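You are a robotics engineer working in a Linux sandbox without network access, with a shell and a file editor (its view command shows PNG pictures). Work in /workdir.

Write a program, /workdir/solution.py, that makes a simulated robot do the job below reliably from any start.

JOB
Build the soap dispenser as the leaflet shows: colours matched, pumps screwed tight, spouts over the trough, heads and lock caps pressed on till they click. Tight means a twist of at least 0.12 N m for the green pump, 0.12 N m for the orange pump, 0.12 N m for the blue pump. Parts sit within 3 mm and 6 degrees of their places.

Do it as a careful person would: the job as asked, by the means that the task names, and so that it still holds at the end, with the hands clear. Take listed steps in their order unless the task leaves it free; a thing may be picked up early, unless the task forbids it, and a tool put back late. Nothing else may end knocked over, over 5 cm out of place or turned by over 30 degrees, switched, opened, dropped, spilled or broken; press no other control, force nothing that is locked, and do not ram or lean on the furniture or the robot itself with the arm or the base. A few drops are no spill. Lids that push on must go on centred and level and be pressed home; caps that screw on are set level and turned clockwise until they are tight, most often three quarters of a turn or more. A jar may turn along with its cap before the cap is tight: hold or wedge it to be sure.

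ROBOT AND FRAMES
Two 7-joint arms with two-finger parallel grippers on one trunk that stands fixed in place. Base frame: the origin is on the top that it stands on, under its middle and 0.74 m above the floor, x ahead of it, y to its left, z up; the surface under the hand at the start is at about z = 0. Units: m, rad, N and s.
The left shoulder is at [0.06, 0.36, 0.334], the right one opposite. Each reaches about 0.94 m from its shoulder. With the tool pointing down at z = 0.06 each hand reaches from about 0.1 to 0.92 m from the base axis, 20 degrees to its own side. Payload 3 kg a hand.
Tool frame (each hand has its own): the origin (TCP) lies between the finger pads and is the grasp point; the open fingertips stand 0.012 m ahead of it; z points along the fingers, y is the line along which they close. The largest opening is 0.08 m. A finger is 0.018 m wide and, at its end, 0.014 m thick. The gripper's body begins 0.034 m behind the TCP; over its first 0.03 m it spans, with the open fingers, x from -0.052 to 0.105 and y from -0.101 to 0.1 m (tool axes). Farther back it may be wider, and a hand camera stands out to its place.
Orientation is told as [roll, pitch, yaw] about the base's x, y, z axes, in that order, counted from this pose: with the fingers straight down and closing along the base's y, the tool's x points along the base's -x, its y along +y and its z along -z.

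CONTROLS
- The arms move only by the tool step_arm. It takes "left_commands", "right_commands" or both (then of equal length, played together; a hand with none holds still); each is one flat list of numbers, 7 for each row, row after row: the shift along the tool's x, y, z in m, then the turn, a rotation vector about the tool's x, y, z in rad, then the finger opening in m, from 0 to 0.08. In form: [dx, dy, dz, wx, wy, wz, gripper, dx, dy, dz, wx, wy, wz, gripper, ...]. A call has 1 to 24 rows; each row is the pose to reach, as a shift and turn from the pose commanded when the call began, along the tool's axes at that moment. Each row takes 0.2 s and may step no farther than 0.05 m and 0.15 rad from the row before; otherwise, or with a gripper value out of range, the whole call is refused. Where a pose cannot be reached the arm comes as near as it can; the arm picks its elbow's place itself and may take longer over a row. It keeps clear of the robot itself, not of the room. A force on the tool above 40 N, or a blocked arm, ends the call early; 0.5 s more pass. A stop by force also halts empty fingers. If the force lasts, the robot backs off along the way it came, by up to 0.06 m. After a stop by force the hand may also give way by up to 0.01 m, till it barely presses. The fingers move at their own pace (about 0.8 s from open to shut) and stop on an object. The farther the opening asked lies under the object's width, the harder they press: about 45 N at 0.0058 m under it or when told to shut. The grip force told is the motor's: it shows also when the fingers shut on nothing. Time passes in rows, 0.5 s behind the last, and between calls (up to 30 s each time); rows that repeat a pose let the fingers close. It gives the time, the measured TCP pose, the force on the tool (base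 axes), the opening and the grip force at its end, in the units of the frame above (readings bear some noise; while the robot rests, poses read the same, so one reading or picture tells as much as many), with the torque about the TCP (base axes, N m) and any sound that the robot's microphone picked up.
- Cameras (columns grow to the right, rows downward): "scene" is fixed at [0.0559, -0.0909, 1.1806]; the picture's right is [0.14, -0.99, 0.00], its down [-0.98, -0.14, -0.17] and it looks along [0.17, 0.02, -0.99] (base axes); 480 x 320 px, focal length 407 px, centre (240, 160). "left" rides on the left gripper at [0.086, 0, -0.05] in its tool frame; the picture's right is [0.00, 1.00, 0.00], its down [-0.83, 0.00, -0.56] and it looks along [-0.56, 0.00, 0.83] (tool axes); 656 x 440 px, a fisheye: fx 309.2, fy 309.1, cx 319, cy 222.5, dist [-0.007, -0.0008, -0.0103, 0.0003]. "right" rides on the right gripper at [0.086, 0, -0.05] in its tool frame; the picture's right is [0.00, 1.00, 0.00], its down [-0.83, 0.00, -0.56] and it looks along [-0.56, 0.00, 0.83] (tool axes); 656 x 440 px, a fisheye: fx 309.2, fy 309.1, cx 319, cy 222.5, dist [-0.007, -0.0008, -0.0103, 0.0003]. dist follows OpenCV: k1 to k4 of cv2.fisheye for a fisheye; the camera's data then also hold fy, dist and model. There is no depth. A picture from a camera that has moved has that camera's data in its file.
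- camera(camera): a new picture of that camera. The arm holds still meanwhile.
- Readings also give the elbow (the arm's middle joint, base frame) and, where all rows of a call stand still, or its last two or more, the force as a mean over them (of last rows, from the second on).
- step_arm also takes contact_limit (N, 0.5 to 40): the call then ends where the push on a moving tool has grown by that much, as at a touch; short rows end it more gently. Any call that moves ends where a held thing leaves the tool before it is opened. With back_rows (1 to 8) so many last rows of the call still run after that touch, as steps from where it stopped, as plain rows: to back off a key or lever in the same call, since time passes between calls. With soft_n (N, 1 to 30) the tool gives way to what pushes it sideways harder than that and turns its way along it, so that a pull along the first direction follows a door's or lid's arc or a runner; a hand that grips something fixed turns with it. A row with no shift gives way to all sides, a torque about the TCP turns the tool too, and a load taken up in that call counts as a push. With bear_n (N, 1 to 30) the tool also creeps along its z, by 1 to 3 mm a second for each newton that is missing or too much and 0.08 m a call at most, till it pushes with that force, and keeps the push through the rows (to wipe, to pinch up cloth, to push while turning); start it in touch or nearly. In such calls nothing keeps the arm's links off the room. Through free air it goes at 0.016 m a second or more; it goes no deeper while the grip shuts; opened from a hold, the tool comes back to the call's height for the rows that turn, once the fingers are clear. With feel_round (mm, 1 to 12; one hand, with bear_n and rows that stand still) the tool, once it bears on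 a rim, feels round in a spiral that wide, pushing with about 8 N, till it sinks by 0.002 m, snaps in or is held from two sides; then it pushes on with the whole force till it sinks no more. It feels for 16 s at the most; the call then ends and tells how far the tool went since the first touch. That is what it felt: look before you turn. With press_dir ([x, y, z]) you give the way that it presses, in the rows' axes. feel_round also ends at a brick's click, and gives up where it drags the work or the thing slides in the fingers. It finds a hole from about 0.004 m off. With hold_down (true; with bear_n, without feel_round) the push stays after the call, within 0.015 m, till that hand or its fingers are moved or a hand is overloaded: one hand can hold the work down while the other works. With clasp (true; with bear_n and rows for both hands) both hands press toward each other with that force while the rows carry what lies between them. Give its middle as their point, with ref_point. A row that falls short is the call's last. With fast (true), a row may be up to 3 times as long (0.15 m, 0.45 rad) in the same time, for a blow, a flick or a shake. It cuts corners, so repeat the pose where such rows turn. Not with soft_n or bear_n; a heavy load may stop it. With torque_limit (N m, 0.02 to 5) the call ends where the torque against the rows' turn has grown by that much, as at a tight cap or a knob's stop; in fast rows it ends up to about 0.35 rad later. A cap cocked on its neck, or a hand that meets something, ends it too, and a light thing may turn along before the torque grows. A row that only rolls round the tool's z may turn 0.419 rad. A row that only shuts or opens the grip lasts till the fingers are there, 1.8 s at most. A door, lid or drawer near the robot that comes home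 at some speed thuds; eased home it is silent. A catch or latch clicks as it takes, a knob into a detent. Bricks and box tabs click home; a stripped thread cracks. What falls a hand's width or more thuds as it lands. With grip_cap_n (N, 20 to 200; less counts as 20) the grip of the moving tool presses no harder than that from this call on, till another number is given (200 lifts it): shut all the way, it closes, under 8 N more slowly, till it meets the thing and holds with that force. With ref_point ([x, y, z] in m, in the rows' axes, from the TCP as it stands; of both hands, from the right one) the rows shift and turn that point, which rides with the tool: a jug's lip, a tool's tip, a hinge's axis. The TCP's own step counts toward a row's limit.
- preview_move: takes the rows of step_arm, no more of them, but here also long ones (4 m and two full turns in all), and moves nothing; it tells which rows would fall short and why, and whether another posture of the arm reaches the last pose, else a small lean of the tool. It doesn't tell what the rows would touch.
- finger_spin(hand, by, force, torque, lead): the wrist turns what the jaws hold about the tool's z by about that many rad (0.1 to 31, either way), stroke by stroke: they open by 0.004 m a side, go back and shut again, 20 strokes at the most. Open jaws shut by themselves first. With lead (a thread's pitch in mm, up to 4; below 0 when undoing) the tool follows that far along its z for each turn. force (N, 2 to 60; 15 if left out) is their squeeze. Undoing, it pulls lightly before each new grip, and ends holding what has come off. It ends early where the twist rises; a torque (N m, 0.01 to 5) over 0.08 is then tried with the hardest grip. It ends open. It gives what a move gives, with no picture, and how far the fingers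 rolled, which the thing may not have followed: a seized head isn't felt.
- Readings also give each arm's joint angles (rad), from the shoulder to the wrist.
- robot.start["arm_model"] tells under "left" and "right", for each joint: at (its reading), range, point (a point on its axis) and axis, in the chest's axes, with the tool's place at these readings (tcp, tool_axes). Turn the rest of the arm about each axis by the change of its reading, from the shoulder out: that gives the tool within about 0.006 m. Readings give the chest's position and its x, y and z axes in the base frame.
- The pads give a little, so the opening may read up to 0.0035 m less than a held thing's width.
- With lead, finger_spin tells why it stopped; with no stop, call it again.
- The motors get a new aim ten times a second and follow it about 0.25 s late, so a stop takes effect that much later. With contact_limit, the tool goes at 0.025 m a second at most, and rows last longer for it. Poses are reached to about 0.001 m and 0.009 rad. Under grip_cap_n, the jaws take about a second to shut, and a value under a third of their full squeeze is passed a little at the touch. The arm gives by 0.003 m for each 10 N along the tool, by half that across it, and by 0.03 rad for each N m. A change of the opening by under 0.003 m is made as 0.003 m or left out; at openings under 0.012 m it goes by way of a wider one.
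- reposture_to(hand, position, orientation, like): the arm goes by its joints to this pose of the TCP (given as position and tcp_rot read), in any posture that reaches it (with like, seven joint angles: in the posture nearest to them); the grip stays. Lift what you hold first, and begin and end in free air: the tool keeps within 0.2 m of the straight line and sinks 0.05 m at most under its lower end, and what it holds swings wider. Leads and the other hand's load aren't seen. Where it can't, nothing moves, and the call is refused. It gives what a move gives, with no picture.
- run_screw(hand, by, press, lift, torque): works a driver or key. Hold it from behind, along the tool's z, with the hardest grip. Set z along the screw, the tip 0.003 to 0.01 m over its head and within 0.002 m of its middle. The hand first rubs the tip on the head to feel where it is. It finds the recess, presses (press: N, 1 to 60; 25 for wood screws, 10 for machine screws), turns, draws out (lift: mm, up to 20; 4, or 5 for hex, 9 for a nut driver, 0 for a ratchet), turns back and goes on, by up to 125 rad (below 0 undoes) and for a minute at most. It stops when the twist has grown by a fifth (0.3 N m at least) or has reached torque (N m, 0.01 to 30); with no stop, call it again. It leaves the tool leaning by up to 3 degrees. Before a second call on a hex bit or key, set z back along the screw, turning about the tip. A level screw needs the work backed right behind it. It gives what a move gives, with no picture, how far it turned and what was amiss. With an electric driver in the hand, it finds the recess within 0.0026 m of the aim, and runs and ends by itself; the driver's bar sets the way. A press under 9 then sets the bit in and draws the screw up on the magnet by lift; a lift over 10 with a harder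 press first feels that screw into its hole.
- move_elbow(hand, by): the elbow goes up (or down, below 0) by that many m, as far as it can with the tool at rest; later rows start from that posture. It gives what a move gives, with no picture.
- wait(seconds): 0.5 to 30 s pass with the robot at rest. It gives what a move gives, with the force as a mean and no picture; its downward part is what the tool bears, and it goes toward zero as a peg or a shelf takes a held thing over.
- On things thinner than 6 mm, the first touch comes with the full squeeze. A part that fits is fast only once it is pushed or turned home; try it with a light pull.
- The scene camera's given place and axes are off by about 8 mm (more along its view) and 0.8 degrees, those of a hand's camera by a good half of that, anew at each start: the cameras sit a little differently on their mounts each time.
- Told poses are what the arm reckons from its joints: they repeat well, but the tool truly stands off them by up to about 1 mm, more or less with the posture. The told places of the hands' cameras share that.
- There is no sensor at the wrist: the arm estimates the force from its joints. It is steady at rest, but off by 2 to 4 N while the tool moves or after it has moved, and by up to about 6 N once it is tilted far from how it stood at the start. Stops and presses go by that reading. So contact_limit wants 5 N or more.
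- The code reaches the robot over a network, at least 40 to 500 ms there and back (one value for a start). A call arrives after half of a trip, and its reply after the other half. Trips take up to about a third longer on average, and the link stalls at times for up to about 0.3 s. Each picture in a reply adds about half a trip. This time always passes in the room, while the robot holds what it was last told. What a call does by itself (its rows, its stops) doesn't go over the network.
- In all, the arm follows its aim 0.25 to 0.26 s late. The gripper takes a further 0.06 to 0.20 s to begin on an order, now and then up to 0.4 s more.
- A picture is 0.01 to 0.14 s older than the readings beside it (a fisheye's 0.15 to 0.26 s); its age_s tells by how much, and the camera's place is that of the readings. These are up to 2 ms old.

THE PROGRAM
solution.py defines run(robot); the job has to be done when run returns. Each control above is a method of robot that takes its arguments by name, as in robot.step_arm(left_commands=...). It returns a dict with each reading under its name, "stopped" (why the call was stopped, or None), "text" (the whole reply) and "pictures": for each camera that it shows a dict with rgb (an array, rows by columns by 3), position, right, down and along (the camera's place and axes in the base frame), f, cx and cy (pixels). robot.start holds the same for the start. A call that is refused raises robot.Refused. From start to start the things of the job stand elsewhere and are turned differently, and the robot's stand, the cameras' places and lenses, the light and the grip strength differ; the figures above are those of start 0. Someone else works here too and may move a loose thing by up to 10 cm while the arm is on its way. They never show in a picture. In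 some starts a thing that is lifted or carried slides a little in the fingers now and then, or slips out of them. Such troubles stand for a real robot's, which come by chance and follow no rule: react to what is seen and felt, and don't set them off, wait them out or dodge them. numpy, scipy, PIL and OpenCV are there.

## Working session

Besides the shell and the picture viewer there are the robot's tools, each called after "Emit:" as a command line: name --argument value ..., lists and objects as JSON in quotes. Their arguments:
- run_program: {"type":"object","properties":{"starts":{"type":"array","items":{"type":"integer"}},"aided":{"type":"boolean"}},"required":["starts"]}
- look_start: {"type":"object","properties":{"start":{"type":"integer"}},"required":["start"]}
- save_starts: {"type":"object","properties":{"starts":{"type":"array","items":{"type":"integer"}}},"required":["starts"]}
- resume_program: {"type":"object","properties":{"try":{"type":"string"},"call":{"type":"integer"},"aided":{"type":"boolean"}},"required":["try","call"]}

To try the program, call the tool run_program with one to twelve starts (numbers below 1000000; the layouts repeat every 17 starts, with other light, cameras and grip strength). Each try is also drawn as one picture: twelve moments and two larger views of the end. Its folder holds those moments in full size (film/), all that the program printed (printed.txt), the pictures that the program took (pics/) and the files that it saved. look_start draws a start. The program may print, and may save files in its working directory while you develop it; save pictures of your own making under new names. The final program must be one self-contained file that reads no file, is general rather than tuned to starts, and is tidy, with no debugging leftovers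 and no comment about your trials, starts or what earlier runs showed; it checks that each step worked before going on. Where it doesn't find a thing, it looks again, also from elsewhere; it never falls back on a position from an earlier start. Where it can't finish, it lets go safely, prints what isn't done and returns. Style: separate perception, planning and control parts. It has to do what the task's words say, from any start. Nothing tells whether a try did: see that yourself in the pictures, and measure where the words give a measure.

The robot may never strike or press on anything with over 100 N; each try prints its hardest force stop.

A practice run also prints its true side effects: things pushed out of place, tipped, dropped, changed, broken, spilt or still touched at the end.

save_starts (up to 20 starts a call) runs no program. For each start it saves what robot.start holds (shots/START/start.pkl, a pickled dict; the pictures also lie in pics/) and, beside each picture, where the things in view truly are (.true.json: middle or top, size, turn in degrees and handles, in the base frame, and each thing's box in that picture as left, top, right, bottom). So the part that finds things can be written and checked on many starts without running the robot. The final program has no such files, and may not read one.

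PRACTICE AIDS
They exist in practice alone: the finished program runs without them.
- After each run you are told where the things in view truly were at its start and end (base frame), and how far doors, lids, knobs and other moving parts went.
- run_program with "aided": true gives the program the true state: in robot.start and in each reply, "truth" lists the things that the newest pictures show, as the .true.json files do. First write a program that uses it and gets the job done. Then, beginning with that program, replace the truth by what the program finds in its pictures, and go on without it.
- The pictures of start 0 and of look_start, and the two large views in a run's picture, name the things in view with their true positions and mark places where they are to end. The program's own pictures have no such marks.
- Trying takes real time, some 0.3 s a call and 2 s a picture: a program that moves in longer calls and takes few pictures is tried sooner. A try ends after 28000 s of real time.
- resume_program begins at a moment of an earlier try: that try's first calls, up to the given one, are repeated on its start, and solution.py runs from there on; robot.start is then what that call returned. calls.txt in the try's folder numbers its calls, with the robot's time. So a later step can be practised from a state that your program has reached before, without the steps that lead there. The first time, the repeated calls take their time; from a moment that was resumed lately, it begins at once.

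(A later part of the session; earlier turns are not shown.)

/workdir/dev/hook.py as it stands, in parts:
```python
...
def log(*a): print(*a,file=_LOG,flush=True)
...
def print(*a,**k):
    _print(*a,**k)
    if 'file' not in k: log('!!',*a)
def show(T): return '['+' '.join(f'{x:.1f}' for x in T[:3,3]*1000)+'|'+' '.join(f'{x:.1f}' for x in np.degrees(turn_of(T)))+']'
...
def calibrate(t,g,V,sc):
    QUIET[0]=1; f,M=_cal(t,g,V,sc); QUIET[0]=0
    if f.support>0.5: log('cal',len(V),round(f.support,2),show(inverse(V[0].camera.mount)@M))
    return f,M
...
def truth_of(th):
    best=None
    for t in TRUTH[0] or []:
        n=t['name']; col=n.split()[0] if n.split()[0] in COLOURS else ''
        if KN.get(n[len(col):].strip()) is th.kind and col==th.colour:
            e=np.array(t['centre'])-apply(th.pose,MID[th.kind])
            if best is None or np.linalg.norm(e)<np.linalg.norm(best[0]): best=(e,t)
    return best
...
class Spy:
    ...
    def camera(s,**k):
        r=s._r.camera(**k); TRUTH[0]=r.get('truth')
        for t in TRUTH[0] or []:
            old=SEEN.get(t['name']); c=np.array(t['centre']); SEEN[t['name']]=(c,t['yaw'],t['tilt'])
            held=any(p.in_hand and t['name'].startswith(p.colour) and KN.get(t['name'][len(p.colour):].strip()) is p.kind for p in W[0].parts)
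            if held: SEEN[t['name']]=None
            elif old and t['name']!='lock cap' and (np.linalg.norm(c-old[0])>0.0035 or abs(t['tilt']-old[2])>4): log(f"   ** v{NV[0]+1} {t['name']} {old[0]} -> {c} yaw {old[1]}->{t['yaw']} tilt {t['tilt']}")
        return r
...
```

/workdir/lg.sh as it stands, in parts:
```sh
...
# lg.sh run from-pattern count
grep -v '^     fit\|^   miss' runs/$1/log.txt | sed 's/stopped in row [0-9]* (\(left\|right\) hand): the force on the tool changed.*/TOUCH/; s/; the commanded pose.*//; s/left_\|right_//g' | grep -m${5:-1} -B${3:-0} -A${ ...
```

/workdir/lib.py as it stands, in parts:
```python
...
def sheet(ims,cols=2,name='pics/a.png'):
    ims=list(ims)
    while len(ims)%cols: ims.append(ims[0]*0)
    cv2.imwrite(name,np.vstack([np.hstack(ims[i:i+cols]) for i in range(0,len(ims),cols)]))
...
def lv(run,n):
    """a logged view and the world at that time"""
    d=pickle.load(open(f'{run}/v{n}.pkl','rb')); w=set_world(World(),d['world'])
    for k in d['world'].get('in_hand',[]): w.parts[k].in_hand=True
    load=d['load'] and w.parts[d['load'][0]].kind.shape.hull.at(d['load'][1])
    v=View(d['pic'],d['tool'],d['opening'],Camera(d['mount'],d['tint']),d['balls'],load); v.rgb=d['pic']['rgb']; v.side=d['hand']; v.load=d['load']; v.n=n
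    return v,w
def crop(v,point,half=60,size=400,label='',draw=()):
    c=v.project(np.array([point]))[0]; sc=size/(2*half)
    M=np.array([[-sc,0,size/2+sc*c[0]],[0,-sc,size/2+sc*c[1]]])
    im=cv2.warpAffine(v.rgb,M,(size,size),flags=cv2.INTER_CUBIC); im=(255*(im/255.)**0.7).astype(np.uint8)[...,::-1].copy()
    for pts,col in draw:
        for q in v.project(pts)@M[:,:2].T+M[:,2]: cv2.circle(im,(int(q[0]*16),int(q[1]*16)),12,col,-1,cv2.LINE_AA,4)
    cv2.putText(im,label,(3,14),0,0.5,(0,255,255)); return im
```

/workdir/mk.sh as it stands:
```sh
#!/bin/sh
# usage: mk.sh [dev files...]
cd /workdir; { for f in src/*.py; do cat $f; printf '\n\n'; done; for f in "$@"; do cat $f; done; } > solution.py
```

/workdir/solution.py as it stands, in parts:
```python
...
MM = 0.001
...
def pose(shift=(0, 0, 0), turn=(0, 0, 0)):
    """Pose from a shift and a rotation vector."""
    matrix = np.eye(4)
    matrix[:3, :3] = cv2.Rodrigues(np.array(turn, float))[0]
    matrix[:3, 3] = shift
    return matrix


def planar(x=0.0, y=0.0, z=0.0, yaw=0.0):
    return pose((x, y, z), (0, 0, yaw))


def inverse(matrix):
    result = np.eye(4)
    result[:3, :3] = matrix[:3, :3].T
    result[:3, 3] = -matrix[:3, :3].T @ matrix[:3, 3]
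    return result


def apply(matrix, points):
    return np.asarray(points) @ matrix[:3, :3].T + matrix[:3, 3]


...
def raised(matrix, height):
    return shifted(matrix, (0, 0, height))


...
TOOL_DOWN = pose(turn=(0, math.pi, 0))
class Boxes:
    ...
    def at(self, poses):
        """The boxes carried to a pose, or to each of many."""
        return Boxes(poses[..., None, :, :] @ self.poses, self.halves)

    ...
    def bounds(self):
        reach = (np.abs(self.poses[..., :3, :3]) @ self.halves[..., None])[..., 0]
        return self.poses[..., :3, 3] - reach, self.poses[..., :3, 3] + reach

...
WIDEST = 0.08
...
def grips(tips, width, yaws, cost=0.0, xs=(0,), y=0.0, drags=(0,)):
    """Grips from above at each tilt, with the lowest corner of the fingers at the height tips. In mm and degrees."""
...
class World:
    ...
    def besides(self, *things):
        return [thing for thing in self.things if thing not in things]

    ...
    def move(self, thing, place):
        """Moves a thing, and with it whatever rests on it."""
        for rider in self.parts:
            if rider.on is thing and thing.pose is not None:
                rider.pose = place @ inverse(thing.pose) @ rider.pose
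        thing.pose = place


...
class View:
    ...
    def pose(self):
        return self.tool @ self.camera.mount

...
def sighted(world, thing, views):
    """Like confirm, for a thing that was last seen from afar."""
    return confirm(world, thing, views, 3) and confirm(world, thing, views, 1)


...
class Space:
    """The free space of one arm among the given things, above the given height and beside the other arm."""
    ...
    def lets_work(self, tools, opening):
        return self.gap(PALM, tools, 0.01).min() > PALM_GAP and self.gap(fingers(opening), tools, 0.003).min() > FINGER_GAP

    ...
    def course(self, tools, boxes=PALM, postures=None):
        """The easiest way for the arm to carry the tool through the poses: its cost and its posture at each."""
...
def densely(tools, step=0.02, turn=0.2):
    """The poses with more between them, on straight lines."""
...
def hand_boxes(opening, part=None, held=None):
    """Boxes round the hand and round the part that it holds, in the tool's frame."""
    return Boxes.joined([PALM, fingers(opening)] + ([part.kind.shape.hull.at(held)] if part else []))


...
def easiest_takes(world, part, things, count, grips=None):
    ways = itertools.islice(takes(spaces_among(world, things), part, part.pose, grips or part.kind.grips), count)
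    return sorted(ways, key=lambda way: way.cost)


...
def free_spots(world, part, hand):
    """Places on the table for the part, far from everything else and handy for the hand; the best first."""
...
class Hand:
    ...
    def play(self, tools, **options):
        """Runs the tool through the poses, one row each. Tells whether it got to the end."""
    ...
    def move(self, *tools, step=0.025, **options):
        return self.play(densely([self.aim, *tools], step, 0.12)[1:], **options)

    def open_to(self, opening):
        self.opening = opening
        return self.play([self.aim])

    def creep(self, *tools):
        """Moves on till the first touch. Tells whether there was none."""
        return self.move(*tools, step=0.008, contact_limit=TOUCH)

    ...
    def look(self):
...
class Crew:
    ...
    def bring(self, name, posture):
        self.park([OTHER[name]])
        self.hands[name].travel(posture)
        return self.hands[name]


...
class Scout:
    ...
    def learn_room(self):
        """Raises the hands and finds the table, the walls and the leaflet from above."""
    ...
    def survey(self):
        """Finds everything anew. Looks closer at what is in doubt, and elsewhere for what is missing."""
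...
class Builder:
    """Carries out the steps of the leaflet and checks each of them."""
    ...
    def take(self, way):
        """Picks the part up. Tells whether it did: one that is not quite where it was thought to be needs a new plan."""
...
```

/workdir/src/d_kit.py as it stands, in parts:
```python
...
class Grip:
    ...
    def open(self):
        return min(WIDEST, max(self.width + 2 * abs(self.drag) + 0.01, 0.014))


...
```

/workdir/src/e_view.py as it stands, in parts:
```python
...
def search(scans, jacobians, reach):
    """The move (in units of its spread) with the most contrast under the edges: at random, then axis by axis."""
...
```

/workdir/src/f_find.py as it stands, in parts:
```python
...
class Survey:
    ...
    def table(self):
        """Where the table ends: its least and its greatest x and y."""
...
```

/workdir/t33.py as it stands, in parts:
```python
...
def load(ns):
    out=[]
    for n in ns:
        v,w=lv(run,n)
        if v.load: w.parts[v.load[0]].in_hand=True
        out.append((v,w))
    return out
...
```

```bash
cd /workdir; grep -a -B14 -A3 'does not go into' runs/029_start38/log.txt | sed 's/stopped in row [0-9]* (\(left\|right\) hand): the force on the tool changed.*/TOUCH/; s/; the commanded pose.*//; s/left_\|right_//g' | cut -c1-200; echo; grep -a -B14 -A3 'does not go into' runs/029_start44/log.txt | sed 's/stopped in row [0-9]* (\(left\|right\) hand): the force on the tool changed.*/TOUCH/; s/; the commanded pose.*//; s/left_\|right_//g' | cut -c1-200; grep -a '^!!' runs/029_start*/log.txt | sed 's/runs.029_start//; s/.log.txt:!!//' | cut -c1-110 | awk -F: '{k=$1":"substr($2,1,45); c[k]++; if(c[k]==1) o[n++]=k} END{for(i=0;i<n;i++) print c[o[i]], o[i]}'
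```

```text
   hand v103 before T[-0.3, 0.4, -1.9] yaw0.0 tilt0/0 after T[0.2, -0.3, -1.6] yaw0.2 tilt0/0 d=[-0.4 0.7 -0.3|0.3 -0.2 -0.2]
     fit v104 stand 3.0 [0.1 0.0 -0.1|0.0 0.0 -0.2] 0.57/649
     fit v104 stand 1.0 [0.0 -0.0 -0.0|0.0 0.0 0.0] 0.57/649
       stand True T[-0.4, 0.7, -0.7] yaw0.3 tilt0/0
     fit v105 lock bar 0.5 [0.2 0.1 0.3|0.0 -0.0 0.0] 0.72/137
     fit v105 lock bar 4.0 [0.2 0.1 0.4|0.0 -0.1 0.0] 0.73/136
   hand v105 before T[1.2, -0.1, -1.4] yaw0.2 tilt0/0 after T[0.9, -0.2, -1.7] yaw0.2 tilt0/0 d=[0.2 0.1 0.3|0.0 -0.0 0.0]
     fit v105 stand 1.0 [-0.8 -0.3 -0.0|0.0 0.0 0.1] 0.78/131
       stand True T[0.4, 0.9, -0.7] yaw0.2 tilt0/0
   miss [[-0.1, -0.2], [0.2, -0.2]]
     t=913.0 z=128.7 F=[-0.7 -2.6  3.7] Tz=-0.02 w=0.0452  TOUCH
   touch [0.2 0.3 20.1|-0.1 -0.2 0.1]
     t=924.2 z=120.1 F=[-1.4  0.1  0.7] Tz=-0.08 w=0.0452  stopped in row 5 (left hand): it sank and bears again, or is held from two sides
     feel: clock: 924.2 position: [0.3056, -0.1199, 0.1201] tcp_rot: [-0.002, 0.25, -1.602] contact_force: [-1.4, 0.1, 0.7] mean force: [-1.87, -2.49, 7.95] torque: [-0.08, -0.01, -0.08] gripper_width
!! lock bar: it does not go into its seat
locate 6 12 doubt [] moved []
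     fit v118 lock bar 0.5 [0.6 -0.1 0.4|-0.1 0.9 1.3] 0.49/140
     fit v118 lock bar 4.0 [0.4 -0.0 0.6|-0.0 6.0 -0.0] 0.67/153

   hand v77 before T[1.3, 0.1, -0.8] yaw0.1 tilt0/0 after T[1.4, 0.1, -0.5] yaw-0.2 tilt0/0 d=[-0.1 -0.1 -0.3|0.1 -0.3 0.3]
     fit v78 stand 3.0 [1.9 -0.1 -0.2|0.0 0.0 0.2] 0.56/488
     fit v78 stand 1.0 [0.1 -0.1 -0.1|0.0 0.0 -0.0] 0.56/490
       stand True T[0.4, 1.3, 1.1] yaw-0.3 tilt0/0
     fit v79 lock bar 0.5 [-0.0 -0.0 0.0|0.1 0.0 0.0] 0.75/208
     fit v79 lock bar 4.0 [-0.0 -0.0 0.0|0.1 0.0 0.0] 0.74/208
   hand v79 before T[1.9, -0.2, -0.6] yaw-0.2 tilt0/0 after T[1.9, -0.2, -0.7] yaw-0.2 tilt0/0 d=[-0.0 -0.0 0.0|0.1 0.0 0.0]
     fit v79 stand 1.0 [-0.2 0.1 -0.1|0.0 0.0 -0.2] 0.93/133
       stand True T[0.5, 1.2, 1.1] yaw-0.1 tilt0/0
   miss [[0.0, 0.3], [0.4, 0.2]]
     t=605.3 z=126.2 F=[-0.5 -1.1 -2.8] Tz=-0.20 w=0.0452  TOUCH
   touch [0.3 0.0 20.9|-0.1 0.0 0.1]
     t=613.4 z=118.0 F=[-1.1 -1.  -0.7] Tz=-0.08 w=0.0452  stopped in row 5 (left hand): it sank and bears again, or is held from two sides
     feel: clock: 613.4 position: [0.347, -0.1307, 0.118] tcp_rot: [-0.005, 0.036, -1.634] contact_force: [-1.1, -1.0, -0.7] mean force: [-1.29, -1.15, 4.97] torque: [0.02, -0.02, -0.08] gripper_width
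!! lock bar: it does not go into its seat
     t=617.0 z=291.7 F=[1.8 2.8 4. ] Tz=-0.14 w=0.0 thud stopped (left hand): the held thing left the tool
!! a view is left out: the left arm was stopped on its way: stopped (left hand): the held thing left the tool
locate 3 11 doubt [] moved []
--
   hand v106 before T[1.3, -0.2, -0.9] yaw-0.1 tilt0/0 after T[1.1, -0.1, -1.0] yaw-0.1 tilt0/0 d=[0.2 -0.1 0.1|-0.0 -0.3 -0.0]
     fit v107 stand 3.0 [-0.1 -0.2 0.2|0.0 0.0 0.8] 0.54/487
     fit v107 stand 1.0 [-0.0 0.0 0.1|0.0 0.0 0.0] 0.54/487
       stand True T[0.9, 0.1, 0.2] yaw-0.9 tilt0/0
     fit v108 lock bar 0.5 [-0.0 -0.0 0.1|0.0 0.0 0.0] 0.70/207
     fit v108 lock bar 4.0 [-0.0 -0.0 0.1|0.1 0.0 0.0] 0.70/207
   hand v108 before T[1.5, -0.1, -0.8] yaw0.0 tilt0/0 after T[1.6, -0.0, -0.9] yaw0.0 tilt0/0 d=[-0.0 -0.0 0.1|0.0 0.0 0.0]
     fit v108 stand 1.0 [0.7 -0.8 0.0|0.0 0.0 -0.9] 0.84/134
       stand True T[0.2, 0.9, 0.2] yaw-0.0 tilt0/0
   miss [[-0.2, 0.1], [-0.3, 0.1]]
     t=769.5 z=126.3 F=[-1.1  0.3 -1. ] Tz=-0.09 w=0.0452  TOUCH
   touch [0.1 0.1 20.2|0.0 -0.2 0.1]
     t=774.6 z=117.7 F=[-0.3 -0.8 -2.4] Tz=-0.17 w=0.0452  stopped in row 5 (left hand): it sank and bears again, or is held from two sides
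     feel: clock: 774.6 position: [0.3457, -0.1311, 0.1177] tcp_rot: [-0.004, 0.024, -1.632] contact_force: [-0.3, -0.8, -2.4] mean force: [-1.36, -0.61, 3.43] torque: [0.05, -0.05, -0.17] gripper_wid
!! lock bar: it does not go into its seat
locate 5 12 doubt [] moved []
     fit v121 lock bar 0.5 [0.7 -0.0 0.5|-0.0 1.0 -2.1] 0.25/212
     fit v121 lock bar 4.0 [0.6 0.0 0.4|-0.2 6.5 0.2] 0.73/227
1 34 blue name plate: the right arm was stopped on its way
6 34 blue name plate: the blue name plate is not where it was
1 34 not done: blue name plate, trough, green bottle, orang
2 35 a view is left out: the left arm refuses its path
1 35 green name plate: the stand is not where it was
1 35 a view is left out: the left arm was stopped on its way
1 35 green name plate: there is no room to set the green name plate
4 35 green name plate: no hand can get at it
2 35 a view is left out: the left arm finds no free path
1 35 green name plate: the left arm finds no free path
1 35 not done: green name plate, orange name plate, blue na
7 36 orange pump: it turns without getting tight
1 36 not done: orange pump, blue pump, green pump head, ora
7 37 green name plate: the left arm refuses its path
1 37 not done: green name plate, orange name plate, blue na
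1 38 green name plate: something is in the way
1 38 lock bar: something is in the way
1 38 lock bar: it does not go into its seat
1 38 the dispenser is built:
1 39 trough: it does not go into its seat
1 39 a view is left out: the right arm was stopped on its way
1 39 trough: it has slipped out
2 39 trough: the stand is not where it was
7 39 lock bar: something is in the way
1 39 not done: lock bar, lock cap, lock cap, green pump, or
1 40 a view is left out: the left arm refuses its path
2 40 blue name plate: the left arm refuses its path
1 40 a view is left out: the left arm was stopped on its way
5 40 blue name plate: the blue name plate is not where it was
1 40 not done: blue name plate, trough, green bottle, orang
1 41 green name plate: the left arm was stopped on its way
1 41 blue bottle: the left arm finds no free path
6 41 lock bar: the lock bar is not where it was
1 41 lock bar: no hand can get at it
1 41 not done: lock bar, lock cap, lock cap, green pump, or
1 42 blue bottle: something is in the way
1 42 lock cap: the stand is not where it was
1 42 orange pump head: the orange pump head is not where it was
1 42 orange pump head: it is not on its seat
1 42 a view is left out: the left arm refuses its path
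3 42 orange pump head: something is in the way
1 42 orange pump head: the right arm refuses its path
1 42 orange pump head: no hand can get at it
1 42 not done: orange pump head, blue pump head
1 43 green name plate: the left arm was stopped on its way
1 43 orange name plate: something is in the way
2 43 blue pump head: it does not click home
1 43 the dispenser is built:
1 44 green name plate: the left arm was stopped on its way
2 44 lock bar: it does not go into its seat
1 44 a view is left out: the left arm was stopped on its way
1 44 lock bar: it has slipped out
1 44 lock bar: the stand is not where it was
1 44 lock bar: the left arm was stopped on its way
2 44 lock bar: no hand can get at it
1 44 not done: lock bar, lock cap, lock cap, green pump, or
2 45 green name plate: the fingers missed it
5 45 green name plate: something is in the way
1 45 not done: green name plate, orange name plate, blue na
```

```bash
cd /workdir; cat > t48.py <<'EOF'
import re,sys,glob,collections
import numpy as np
R=collections.defaultdict(list); Tch=collections.defaultdict(list)
for f in sorted(glob.glob(f'runs/{sys.argv[1]}_start*/log.txt')):
    cur=None
    for l in open(f):
        m=re.match(r'== t=([\d.]+) .* take (.*?) (left|right) grip#(-?\d+)',l)
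        if m: cur=m[2].split()[-1]; first=None; n=0; t0=float(m[1])
        m=re.search(r'hand v(\d+) before T\[(.*?)\] yaw(\S+) .* after T\[(.*?)\] yaw(\S+)',l)
        if m:
            b=np.array(eval(m[2])+(float(m[3]),)); a=np.array(eval(m[4])+(float(m[5]),))
            if np.abs(b).max()<8 and n==0: R[cur].append(np.r_[b,a])
            n+=1
        m=re.match(r'   touch \[(\S+) (\S+) (\S+)\|',l)
        if m: tz=[float(x) for x in m.groups()]
        m=re.match(r'   seated \[(\S+) (\S+) (\S+)\|',l)
        if m: s=[float(x) for x in m.groups()]; Tch[cur].append(f'{tz[2]:.1f}'+(f'>({s[0]-tz[0]:.1f},{s[1]-tz[1]:.1f},{s[2]:.1f})' if abs(s[2]-tz[2])>0.01 else ''))
np.set_printoptions(precision=2,suppress=True,linewidth=150)
for k,v in R.items():
    v=np.array(v); print(k,len(v),'rms before',np.sqrt((v[:,:4]**2).mean(0)),'after',np.sqrt((v[:,4:]**2).mean(0))); print('    ',' '.join(Tch[k]))
EOF
python3 t48.py 029; python3 - <<'EOF'
import pickle
d=pickle.load(open('/workdir/runs/029_start43/v30.pkl','rb'))
for t in d['truth']: print({k:v for k,v in t.items() if k not in('box','boxes')})
EOF
```

```text
bar 11 rms before [1.27 0.43 1.18 0.38] after [1.22 0.42 0.95 0.29]
     20.0>(-1.8,1.0,-0.5) -0.2 -0.6 -0.3
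plate 28 rms before [1.41 0.47 1.87 0.33] after [1.13 0.62 1.65 0.44]
     1.9 9.1>(-0.8,0.7,0.1) 10.7>(-3.1,0.0,2.2) 6.0>(2.0,-0.1,-3.1) -1.0 9.9>(-3.2,-1.5,1.9) 1.5 7.6>(2.5,0.2,-0.8) 0.5 -0.1 -0.0 -0.6 11.3>(-2.3,-1.2,1.2) 0.0 0.1 0.3 15.4>(-2.6,0.2,4.8) 10.0>(-0.7,-0.8,0.4) 1.0 7.8>(-1.4,0.0,-1.0) 0.9 1.2 0.3 -1.4 0.9
head 12 rms before [0.74 0.8  0.64 1.99] after [0.75 0.85 1.56 1.93]
     4.7>(-1.9,-0.8,-1.7) 4.9>(1.2,-1.8,-2.9) 9.4>(0.6,-0.2,-1.2) 2.5>(-0.4,0.8,-2.4) 8.8>(-0.5,1.9,7.8) 9.2>(0.0,1.0,-1.2) 8.5>(-0.3,0.2,-1.7) 10.5>(-1.1,-1.5,4.3)
trough 9 rms before [0.56 0.21 1.8  0.36] after [0.58 0.48 1.49 0.36]
     3.7>(1.2,-1.7,-0.1) -0.3 1.4 -1.0 -0.4 2.9>(0.5,-0.1,-0.3) -1.5
bottle 22 rms before [0.67 0.32 0.7  0.41] after [0.9  0.5  1.02 0.38]
     0.4 -2.7 18.1>(4.4,1.1,-1.6) -1.8 -2.5 -1.6 -0.9 -1.1 0.8 -0.3 -0.7 0.1 -0.6 18.1>(2.8,0.1,-1.7) -2.1 -0.7 18.2>(0.9,-1.2,-0.6) 17.8>(0.5,1.2,-0.6) -1.8 -1.4 18.7>(4.5,0.7,-1.0)
cap 5 rms before [0.48 0.2  0.34 0.  ] after [0.57 0.29 0.29 0.  ]
     6.8>(1.2,0.2,-4.8) 0.9>(0.0,-0.2,-0.6) 5.7>(3.4,0.7,-4.1) 7.1>(1.5,0.6,-0.5) 8.1>(0.1,-1.1,-0.4) 7.4>(1.1,0.2,-0.7) -1.5>(0.7,0.1,-3.0) 6.9>(2.2,0.2,-4.7)
pump 11 rms before [0.65 0.32 1.35 0.  ] after [0.55 0.4  1.13 0.  ]
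     11.6>(2.7,-2.0,5.8) -1.6 7.1 12.4>(1.5,1.5,6.5) 12.7>(0.1,-1.5,7.4) 6.5 -1.1 6.2 6.0 6.5 12.3>(2.8,1.3,6.5)
{'name': 'dispenser stand', 'centre': [0.327, 0.226, 0.054], 'size': [0.252, 0.121, 0.107], 'yaw': -93.0, 'tilt': 0, 'foot_top_z': [0.0, 0.107]}
{'name': 'green square bottle', 'centre': [0.559, 0.633, 0.051], 'size': [0.046, 0.046, 0.102], 'yaw': 45.0, 'tilt': 0, 'foot_top_z': [0.0, 0.102]}
{'name': 'green name plate', 'centre': [0.206, 0.404, 0.022], 'size': [0.044, 0.004, 0.032], 'yaw': -84.0, 'tilt': 0, 'foot_top_z': [0.006, 0.038]}
{'name': 'orange square bottle', 'centre': [0.175, 0.225, 0.051], 'size': [0.046, 0.046, 0.102], 'yaw': 139.0, 'tilt': 0, 'foot_top_z': [0.0, 0.102]}
{'name': 'orange name plate', 'centre': [0.199, 0.474, 0.022], 'size': [0.044, 0.004, 0.032], 'yaw': -84.0, 'tilt': 0, 'foot_top_z': [0.006, 0.038]}
{'name': 'blue square bottle', 'centre': [0.443, 0.628, 0.051], 'size': [0.046, 0.046, 0.102], 'yaw': 27.0, 'tilt': 0, 'foot_top_z': [0.0, 0.102]}
{'name': 'blue name plate', 'centre': [0.192, 0.543, 0.022], 'size': [0.044, 0.004, 0.032], 'yaw': -84.0, 'tilt': 0, 'foot_top_z': [0.006, 0.038]}
{'name': 'lock bar', 'centre': [0.455, 0.248, 0.015], 'size': [0.248, 0.046, 0.006], 'yaw': -86.0, 'tilt': 0, 'foot_top_z': [0.012, 0.018]}
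{'name': 'drip trough', 'centre': [0.324, 0.587, 0.009], 'size': [0.19, 0.032, 0.017], 'yaw': 103.0, 'tilt': 0, 'foot_top_z': [0.0, 0.017]}
{'name': 'green pump', 'centre': [0.373, -0.169, 0.076], 'size': [0.032, 0.032, 0.103], 'yaw': -85.0, 'tilt': 0, 'foot_top_z': [0.024, 0.127]}
{'name': 'green pump head', 'centre': [0.196, -0.093, 0.01], 'size': [0.023, 0.064, 0.02], 'yaw': 134.0, 'tilt': 0, 'foot_top_z': [0.0, 0.02]}
{'name': 'orange pump', 'centre': [0.361, -0.029, 0.076], 'size': [0.032, 0.032, 0.103], 'yaw': -85.0, 'tilt': 0, 'foot_top_z': [0.024, 0.127]}
{'name': 'orange pump head', 'centre': [0.455, 0.006, 0.01], 'size': [0.023, 0.064, 0.02], 'yaw': -28.0, 'tilt': 0, 'foot_top_z': [0.0, 0.02]}
{'name': 'blue pump', 'centre': [0.367, -0.099, 0.076], 'size': [0.032, 0.032, 0.103], 'yaw': -85.0, 'tilt': 0, 'foot_top_z': [0.024, 0.127]}
{'name': 'blue pump head', 'centre': [0.151, 0.099, 0.01], 'size': [0.023, 0.064, 0.02], 'yaw': -49.0, 'tilt': 0, 'foot_top_z': [0.0, 0.02]}
{'name': 'lock cap', 'centre': [0.167, 0.61, 0.01], 'size': [0.019, 0.019, 0.019], 'yaw': 133.0, 'tilt': 0, 'foot_top_z': [0.0, 0.019]}
```

```bash
cd /workdir; for s in 36 38 39 41 42 43 44; do echo "-- $s $(grep -a -m1 -o 'gripper_force: [1-9][0-9.]*' runs/029_start$s/log.txt)"; grep -a -A16 'take .* bottle' runs/029_start$s/log.txt | grep -a 'take .* bottle\|took\|touch\|seated\|\*\*.*bottle' | sed 's/cpu=[0-9]* //' | tr -s ' ' | cut -c1-90 | paste -sd' ' | sed 's/== t=/\n/g' | cut -c1-260; done
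```

```text
-- 36 gripper_force: 31.8

467.5 take green bottle right grip#4 0.6+0.6+0.3   took True w=0.046 
513.5 take orange bottle right grip#0 0.0+0.1+0.2   took True w=0.0457 
557.3 take blue bottle left grip#0 0.0+0.2+0.1   took True w=0.046  ** v65 orange square bottle [ 0.381 -0.343 0.633] -> [ 0.607 -0.315 0.023] yaw -180.0->-5
-- 38 gripper_force: 43.8

554.6 take green bottle left grip#0 0.0+0.1+0.0   took True w=0.0459 
598.4 take orange bottle left grip#0 0.0+0.1+0.1   took True w=0.0459 
642.5 take blue bottle left grip#0 0.0+0.2+0.1   took True w=0.0459
-- 39 

992.0 take green bottle left grip#0 0.0+0.4+0.1   took True w=0.046 
1038.2 take orange bottle left grip#0 0.0+0.2+0.1   took True w=0.046 
1077.6 take blue bottle left grip#0 0.0+0.1+0.1   took True w=0.0456
-- 41 

544.7 take green bottle right grip#0 0.0+0.1+0.2   took True w=0.0462 
589.2 take orange bottle right grip#0 0.0+0.1+0.1   took True w=0.046 
624.8 take blue bottle left grip#2 0.3+2.1+0.3  
734.6 take blue bottle left grip#29 4.3+1.7+0.2 RELAY [500.0 260.0 0.0|0.0 0.0 180.0]  took True w=0.0226 
799.2 take blue bottle left grip#0 0.0+0.1+0.2   took True w=0.0462
-- 42 gripper_force: 47.6

343.9 take green bottle left grip#0 0.0+0.1+0.2   took True w=0.046 
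382.9 take orange bottle left grip#0 0.0+0.1+0.1   took True w=0.0457 
420.1 take blue bottle left grip#0 0.0+0.3+0.1   ** v58 orange square bottle [0.352 0.184 0.186] -> [0.346 0.343 0.524] yaw -8.0->90.0 til  ** v59 orange square bottle [0.346 0.343 0.524] -> [0.382 0.344 0.633] yaw 90.0->90.0 til  ** v62 orange square bottle [
521.8 take blue bottle left grip#1 0.3+0.2+0.6   took True w=0.046
-- 43 gripper_force: 37.4

636.9 take green bottle left grip#0 0.0+0.2+0.7   took True w=0.046 
681.1 take orange bottle right grip#3 0.6+0.6+0.4   took True w=0.046 
737.7 take blue bottle left grip#0 0.0+0.1+0.3   took True w=0.046
-- 44 gripper_force: 42.4

449.4 take green bottle left grip#0 0.0+0.2+0.1   took True w=0.046 
485.9 take orange bottle left grip#0 0.0+0.1+0.1   took True w=0.046 
523.2 take blue bottle left grip#0 0.0+0.2+0.1   took True w=0.046
```

```bash
cd /workdir; cat t27.py; cat t29.py; grep -a -A14 'take green bottle' runs/029_start43/log.txt | cut -c1-150
```

```text
from lib import *
run=sys.argv[1]; ims=[]
for a in sys.argv[2:]:
    n,k=a.split(':')[:2]; half=int(a.split(':')[2]) if a.count(':')>1 else 70
    v,w=lv(run,int(n)); 
    p=w.parts[int(k.strip('g'))]; P=w.goal(p) if k.endswith('g') else p.pose
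    ims.append(crop(v,apply(P,p.kind.shape.outline.poses[0,:3,3]),half,400,a,[(EdgeScan(p,P,v,w.besides(p),2).points,(255,0,255))]))
sheet(ims,4)
from lib import *
run=sys.argv[1]; ims=[]
for n in sys.argv[2:]:
    v,w=lv(run,int(n)); im=cv2.resize(bright(v)[::-1,::-1],None,fx=0.75,fy=0.75,interpolation=cv2.INTER_AREA); cv2.putText(im,n,(3,16),0,0.6,(0,255,255)); ims.append(im)
sheet(ims,3)
== t=636.9 cpu=104 take green bottle left grip#0 0.0+0.2+0.7 
     fit v81 green bottle 3.0 [-0.6 0.3 0.1|0.0 0.0 -0.7] 0.69/270
     fit v81 green bottle 1.0 [-0.0 0.0 0.1|0.0 0.0 -0.0] 0.70/270
       green bottle True T[-0.5, -0.0, 0.6] yaw0.9 tilt0/0
     fit v82 green bottle 1.0 [0.1 0.0 -0.1|0.0 0.0 -0.3] 0.64/549
       green bottle True T[-0.6, -0.0, 0.7] yaw1.2 tilt0/0
   took True w=0.046
     fit v83 green bottle 0.5 [0.8 -0.1 -0.3|-0.1 -0.2 0.2] 0.73/182
     fit v83 green bottle 4.0 [0.9 -0.1 -0.6|-0.0 -0.2 0.3] 0.74/182
   hand v83 before T[-0.5, -0.3, 0.7] yaw0.9 tilt0/0 after T[-1.1, -0.2, 1.1] yaw0.6 tilt0/0 d=[0.8 -0.1 -0.3|-0.1 -0.2 0.2]
     fit v83 stand 3.0 [0.3 -0.5 -0.5|0.0 0.0 0.1] 0.70/447
     fit v83 stand 1.0 [0.1 -0.1 -0.3|0.0 0.0 -0.0] 0.70/449
       stand True T[-0.2, 0.7, 0.4] yaw0.1 tilt0/0
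     fit v84 green bottle 0.5 [-0.1 0.3 0.2|0.2 0.2 0.0] 0.62/176
     fit v84 green bottle 4.0 [-0.1 0.4 -0.0|0.2 0.5 -0.2] 0.59/175
```

```bash
cd /workdir
cat > dev/exp_b.py <<'EOF'
def _build(s):
    w=s.world
    s.scout.calibrate(s.scout.learn_room()); s.scout.survey()
    # touch heights
    name='right'; hand=s.crew.hands[name]
    spot=next(free_spots(w,w.parts[7],name)); log('spot',show(spot))
    for tilt in (0,20,-20,32,-32,40,-40,48,-48,56,-56,62,-62,68,-68):
        space=Space(w,name,w.things,-0.03); best=None
        for yaw in np.radians(np.arange(0,360,30)):
            tool=planar(*spot[:2,3],0,yaw)@TOOL_DOWN@pose(turn=(0,math.radians(tilt),0))
            low=hand_boxes(0.04).at(tool).bounds()[0][:,2].min(); tool=raised(tool,-low)
            tools=[raised(tool,-0.015),raised(tool,0.15)]
            c=space.lets_work(densely(tools),0.04) and space.course(tools)
            if c and (not best or c[0]<best[0]): best=(c[0],c[1][-1],tool)
        if not best: log('tilt',tilt,'none'); continue
        try:
            s.crew.bring(name,best[1]); hand.open_to(0.04); hand.move(raised(best[2],0.012)); free=hand.move(raised(best[2],-0.02),step=0.003,contact_limit=6)
            log('TOUCH tilt',tilt,'camera low' if apply(best[2],(0.1,0,0))[2]<best[2][2,3] else 'box low','free',free,'z',round(hand.pose[2,3]*1000,1),'model',round(best[2][2,3]*1000,1),'F',hand.force,'lean',round(math.degrees(math.acos(-hand.pose[2,2])),1))
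            hand.move(raised(best[2],0.15))
        except Trouble as t: log('trouble',t)
    rnd=np.random.default_rng(1)
    for part,mode in zip(w.parts[4:7],('plain','high','cap')):
        ways=easiest_takes(w,part,w.besides(part),2,grips(70 if mode=='high' else 62,46,[0])[:1])
        if not ways: log('no way',part); continue
        way=ways[0]; hand=s.crew.bring(way.hand,way.take.posture); hand.open_to(WIDEST); believed=part.pose
        sighted(w,part,[hand.look()]); tool=part.pose@inverse(believed)@way.take.tools[0]
        hand.open_to(0.056); hand.creep(raised(tool,0.05),tool); out=[]
        for k in range(24):
            t=tool@planar(0,rnd.uniform(-1,1)*MM,rnd.uniform(-1,1)*MM,rnd.uniform(-1,1)*0.017)
            hand.move(t); hand.opening=0; hand.play([hand.aim],**({'grip_cap_n':20} if mode=='cap' else {})); wd=hand.width
            hand.open_to(0.056); hand.move(raised(tool,0.008)); s.crew.hands[way.hand].robot.camera(camera=way.hand); tr=truth_of(part)
            stuck=tr and tr[0][2]>0.004; out.append(f'{wd*1000:.1f}'+('!' if stuck else ''))
            if stuck:
                hand.look(); hand.move(tool); hand.open_to(0); hand.open_to(0.056); hand.move(raised(tool,0.008)); hand.look(); out.append(f'(again z{truth_of(part)[0][2]*1000:.0f})')
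                if truth_of(part)[0][2]>0.004: break
        log('CYCLES',mode,' '.join(out)); hand.move(raised(tool,0.08))
Builder.build=_build
EOF
./mk.sh dev/hook.py dev/exp_b.py; python3 -c "import ast;ast.parse(open('solution.py').read())"
```

```text
(no output)
```

Emit:
run_program --starts '[36,42]' --aided true

```text
start 36: the program ran to its end; ended at 709 s after 471 calls; force stops 0; side effects: ds bottle blue is still touched; picture: runs/032_start36/film.png
truly, at the start (base frame, m): dispenser stand middle [0.318, -0.077, 0.054], turned -96.0 degrees; green name plate middle [0.239, 0.191, 0.022], turned -85.0 degrees; orange square bottle middle [0.391, 0.297, 0.051], turned -91.0 degrees; orange name plate middle [0.233, 0.261, 0.022], turned -85.0 degrees; blue square bottle middle [0.44, 0.411, 0.051], turned 47.0 degrees; blue name plate middle [0.227, 0.33, 0.022], turned -85.0 degrees; lock bar middle [0.453, -0.013, 0.015], turned -98.0 degrees; drip trough middle [0.318, 0.19, 0.009], turned -95.0 degrees; green pump middle [0.351, -0.428, 0.076], turned -94.0 degrees; green pump head middle [0.238, -0.399, 0.01], turned 174.0 degrees; orange pump middle [0.36, -0.288, 0.076], turned -94.0 degrees; orange pump head middle [0.216, -0.201, 0.01], turned -178.0 degrees; blue pump middle [0.356, -0.358, 0.076], turned -94.0 degrees; blue pump head middle [0.475, -0.247, 0.01], turned 147.0 degrees; dispenser leaflet middle [0.63, -0.055, 0.133], turned -88.0 degrees; bar rest middle [0.453, -0.013, 0.006], turned -98.0 degrees
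truly, at the end (base frame, m): dispenser stand middle [0.318, -0.077, 0.054], turned -96.0 degrees; green square bottle middle [0.096, 0.217, 0.051], turned 135.0 degrees; green name plate middle [0.239, 0.191, 0.022], turned -85.0 degrees; orange square bottle middle [0.39, 0.296, 0.051], turned -91.0 degrees; orange name plate middle [0.233, 0.261, 0.022], turned -85.0 degrees; blue square bottle middle [0.382, 0.356, 0.632], turned 0.0 degrees; blue name plate middle [0.227, 0.33, 0.022], turned -85.0 degrees; lock bar middle [0.453, -0.013, 0.015], turned -98.0 degrees; drip trough middle [0.318, 0.19, 0.009], turned -95.0 degrees; green pump middle [0.351, -0.428, 0.076], turned -94.0 degrees; green pump head middle [0.238, -0.399, 0.01], turned 174.0 degrees; orange pump middle [0.36, -0.288, 0.076], turned -94.0 degrees; orange pump head middle [0.216, -0.201, 0.01], turned -178.0 degrees; blue pump middle [0.356, -0.358, 0.076], turned -94.0 degrees; blue pump head middle [0.475, -0.247, 0.01], turned 147.0 degrees; lock cap middle [0.128, 0.147, 0.01], turned -175.0 degrees
not done: green name plate, orange name plate, blue name plate, trough, green bottle, orange bottle, blue bottle, lock bar, lock cap, lock cap, green pump, orange pump, blue pump, green pump head, orange pump head, blue pump head

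start 42: the program ran to its end; ended at 594 s after 493 calls; force stops 0; side effects: none; picture: runs/032_start42/film.png
truly, at the start (base frame, m): dispenser stand middle [0.285, -0.265, 0.054], turned -96.0 degrees; green square bottle middle [0.468, -0.093, 0.051], turned 82.0 degrees; green name plate middle [0.265, 0.014, 0.022], turned -101.0 degrees; orange square bottle middle [0.569, 0.103, 0.051], turned 46.0 degrees; orange name plate middle [0.278, 0.082, 0.022], turned -101.0 degrees; blue square bottle middle [0.368, 0.181, 0.051], turned -99.0 degrees; blue name plate middle [0.291, 0.151, 0.022], turned -101.0 degrees; lock bar middle [0.455, -0.261, 0.015], turned -91.0 degrees; drip trough middle [0.48, 0.012, 0.009], turned 174.0 degrees; green pump middle [0.401, -0.637, 0.076], turned -85.0 degrees; green pump head middle [0.113, -0.55, 0.01], turned 47.0 degrees; orange pump middle [0.389, -0.498, 0.076], turned -85.0 degrees; orange pump head middle [0.165, -0.72, 0.01], turned -65.0 degrees; blue pump middle [0.395, -0.567, 0.076], turned -85.0 degrees; blue pump head middle [0.107, -0.22, 0.01], turned -156.0 degrees; lock cap middle [0.391, -0.359, 0.01], turned -69.0 degrees
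truly, at the end (base frame, m): dispenser stand middle [0.285, -0.265, 0.054], turned -96.0 degrees; green square bottle middle [0.599, 0.234, 0.023], turned -53.0 degrees; green name plate middle [0.265, 0.014, 0.022], turned -101.0 degrees; orange square bottle middle [0.569, 0.102, 0.051], turned 45.0 degrees; orange name plate middle [0.278, 0.082, 0.022], turned -101.0 degrees; blue square bottle middle [0.368, 0.181, 0.051], turned -101.0 degrees; blue name plate middle [0.291, 0.151, 0.022], turned -101.0 degrees; lock bar middle [0.455, -0.261, 0.015], turned -91.0 degrees; drip trough middle [0.48, 0.012, 0.009], turned 174.0 degrees; green pump middle [0.401, -0.637, 0.076], turned -85.0 degrees; green pump head middle [0.113, -0.55, 0.01], turned 47.0 degrees; orange pump middle [0.389, -0.498, 0.076], turned -85.0 degrees; orange pump head middle [0.165, -0.72, 0.01], turned -65.0 degrees; blue pump middle [0.395, -0.567, 0.076], turned -85.0 degrees; blue pump head middle [0.107, -0.22, 0.01], turned -156.0 degrees; lock cap middle [0.391, -0.359, 0.01], turned -69.0 degrees
not done: green name plate, orange name plate, blue name plate, trough, green bottle, orange bottle, blue bottle, lock bar, lock cap, lock cap, green pump, orange pump, blue pump, green pump head, orange pump head, blue pump head
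```

```bash
cd /workdir; for s in 36 42; do grep -a 'TOUCH tilt\|CYCLES\|trouble\|none\|spot' runs/032_start$s/log.txt | cut -c1-300; done
```

```text
spot [580.0 -490.0 0.0|0.0 0.0 45.0]
TOUCH tilt 0 camera low free False z 11.7 model 12.0 F [ 2.1  0.4 -0.2] lean 0.2
TOUCH tilt 20 box low free False z 13.9 model 14.4 F [ 0.6 -0.2  0.6] lean 19.8
TOUCH tilt -20 camera low free False z 14.0 model 14.4 F [ 1.1 -0.5 -0.5] lean 19.9
TOUCH tilt 32 box low free False z 14.6 model 14.9 F [ 0.3 -0.7  1.2] lean 31.8
TOUCH tilt -32 camera low free False z 14.6 model 20.6 F [1.5 1.3 0.3] lean 32.2
TOUCH tilt 40 box low free False z 14.5 model 15.0 F [2.1 0.6 0.2] lean 39.8
TOUCH tilt -40 camera low free False z 22.8 model 36.0 F [ 2.1  0.5 -1.2] lean 39.8
TOUCH tilt 48 box low free False z 14.2 model 14.7 F [ 1.2  0.2 -1.4] lean 48.0
TOUCH tilt -48 camera low free False z 37.5 model 50.7 F [ 2.4  0.1 -1.5] lean 47.8
TOUCH tilt 56 box low free False z 17.3 model 17.9 F [ 2.7  0.3 -0.7] lean 56.1
TOUCH tilt -56 camera low free False z 50.6 model 64.4 F [ 2.2  1.1 -0.9] lean 55.8
TOUCH tilt 62 box low free False z 24.0 model 24.8 F [ 3.3  0.8 -1.3] lean 61.9
TOUCH tilt -62 camera low free False z 63.3 model 73.9 F [ 1.4  1.1 -0.9] lean 62.2
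TOUCH tilt 68 box low free False z 30.4 model 31.4 F [ 2.2 -0.3 -2. ] lean 67.7
TOUCH tilt -68 camera low free False z 73.8 model 82.5 F [ 1.   0.5 -1.8] lean 67.6
CYCLES high 45.4 45.4 45.4 45.4 45.4 45.4 45.4 45.6 45.4 45.4 45.4 45.4 45.6 45.6 45.4 45.4 45.4 45.4 45.4 45.4 45.4 45.4 45.4 45.4
CYCLES cap 46.0 46.0 46.0 46.2 46.0 46.0 46.0 46.0 46.0 46.0 46.0 46.0 46.0 46.0 46.0 46.0 46.0 46.0 46.0 46.0 46.0 46.0! (again z8)
spot [180.0 210.0 0.0|0.0 0.0 45.0]
TOUCH tilt 0 camera low free False z 12.4 model 12.0 F [-0.3  1.7  2.5] lean 0.1
TOUCH tilt 20 box low free False z 14.7 model 14.4 F [ 0.1 -0.4  1. ] lean 20.1
TOUCH tilt -20 camera low free False z 14.7 model 14.4 F [-0.5 -0.1  0.4] lean 19.8
TOUCH tilt 32 box low free False z 15.4 model 14.9 F [0.3 2.2 0.7] lean 31.9
TOUCH tilt -32 camera low free False z 15.1 model 20.6 F [ 0.2  1.1 -0.1] lean 32.0
TOUCH tilt 40 box low free False z 15.2 model 15.0 F [0.2 0.9 0.3] lean 39.8
TOUCH tilt -40 camera low free False z 23.7 model 36.0 F [-1.1 -0.5 -0.3] lean 39.9
TOUCH tilt 48 box low free False z 14.8 model 14.7 F [ 0.   1.1 -1.3] lean 48.1
TOUCH tilt -48 camera low free False z 37.7 model 50.7 F [ 0.1 -0.2  1. ] lean 47.8
tilt 56 none
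TOUCH tilt -56 camera low free False z 51.2 model 64.4 F [-0.5  0.2 -1.5] lean 55.7
tilt 62 none
TOUCH tilt -62 camera low free False z 63.6 model 73.9 F [ 0.3  0.5 -2.6] lean 61.8
tilt 68 none
TOUCH tilt -68 camera low free False z 74.9 model 82.5 F [-1.4 -0.5 -1.4] lean 67.9
CYCLES plain 46.0 46.0 46.1 46.0 46.0 45.8! (again z8)
CYCLES high 45.6 45.8 45.5 45.4 45.4 45.5 45.4 45.4 45.4 45.4 45.4 45.4 45.2 45.4 45.2 45.4 45.4 45.4 45.4 45.4 45.4 45.4 45.4 45.4
CYCLES cap 46.1 46.0 46.0 46.0 46.1 46.0 46.0 46.1 46.4 46.3 46.2 46.4 46.3 46.2 46.1 46.0 46.2 46.2 46.1 46.1 46.1 46.1 46.0 46.0
```

```bash
cd /workdir
python3 - <<'EOF'
from lib import *
ims=[]
for run,n,k,half in (('runs/029_start43',81,4,60),('runs/029_start43',82,4,130),('runs/029_start43',83,4,200),('runs/029_start38',70,5,60)):
    try:
        v,w=lv(run,n); p=w.parts[k]; P=v.tool@v.load[1] if v.load else p.pose
        c=apply(P,(0,0,.055))
        ims.append(crop(v,c,half,480,f'{n}'))
    except Exception as e: print(e)
sheet(ims[:3],3)
EOF
```

```text
(no output)
```

View /workdir/pics/a.png

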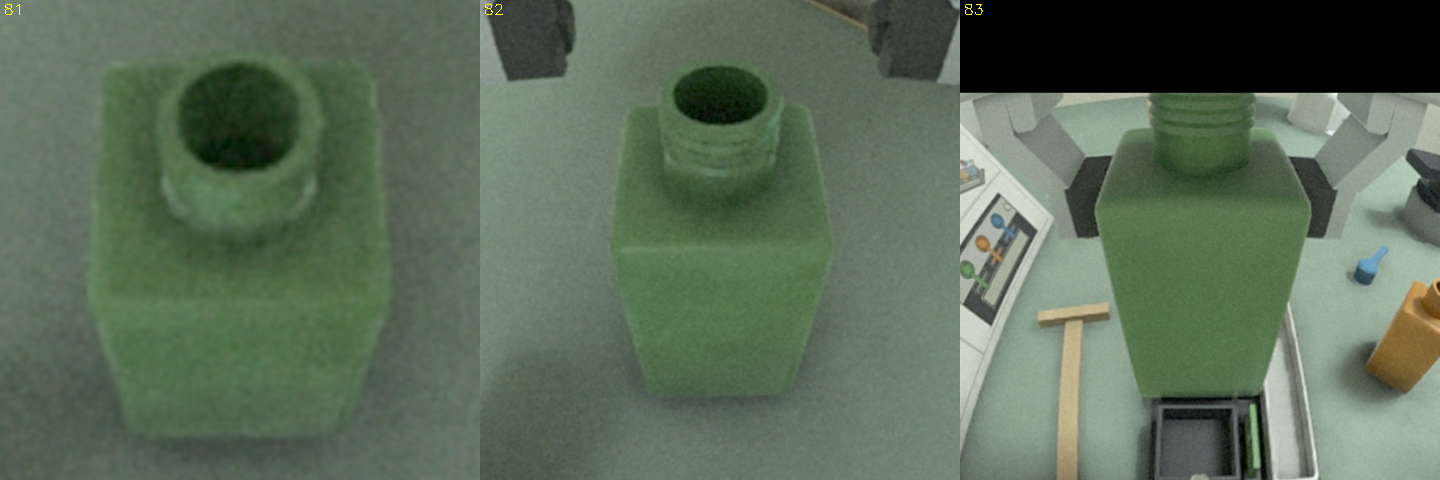

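```bash
cd /workdir; python3 t29.py runs/029_start44 80 136 140 141 142 143 2>&1 | tail -1; grep -ah 'stopped in row' runs/0[23]*/log.txt | sed 's/.*hand): //; s/[0-9.]\+/N/g' | sort | uniq -c | sort -rn | cut -c1-250
```

```text
     99 the force on the tool changed by as much as was asked; the commanded pose now lies on the row's line, as far along as t 
     92 the torque grew by the amount asked; the commanded pose is now the measured one 
     78 the force on the tool changed by as much as was asked; the commanded pose now lies on the row's line, as far along as th 
     42 it sank and bears again, or is held from two sides; the commanded pose is now the measured one 
      9 the force on the tool changed by as much as was asked; the commanded pose now lies on the row's line, as far along as  
      1 the held thing left the tool; the commanded pose is now the measured one 
      1 the force on the tool passed its limit at N N (the readings are from after the stop); the commanded pose is now the mea 
      1 the force on the tool passed its limit at N N (the readings are from after the stop); the commanded pose is now the me 
```

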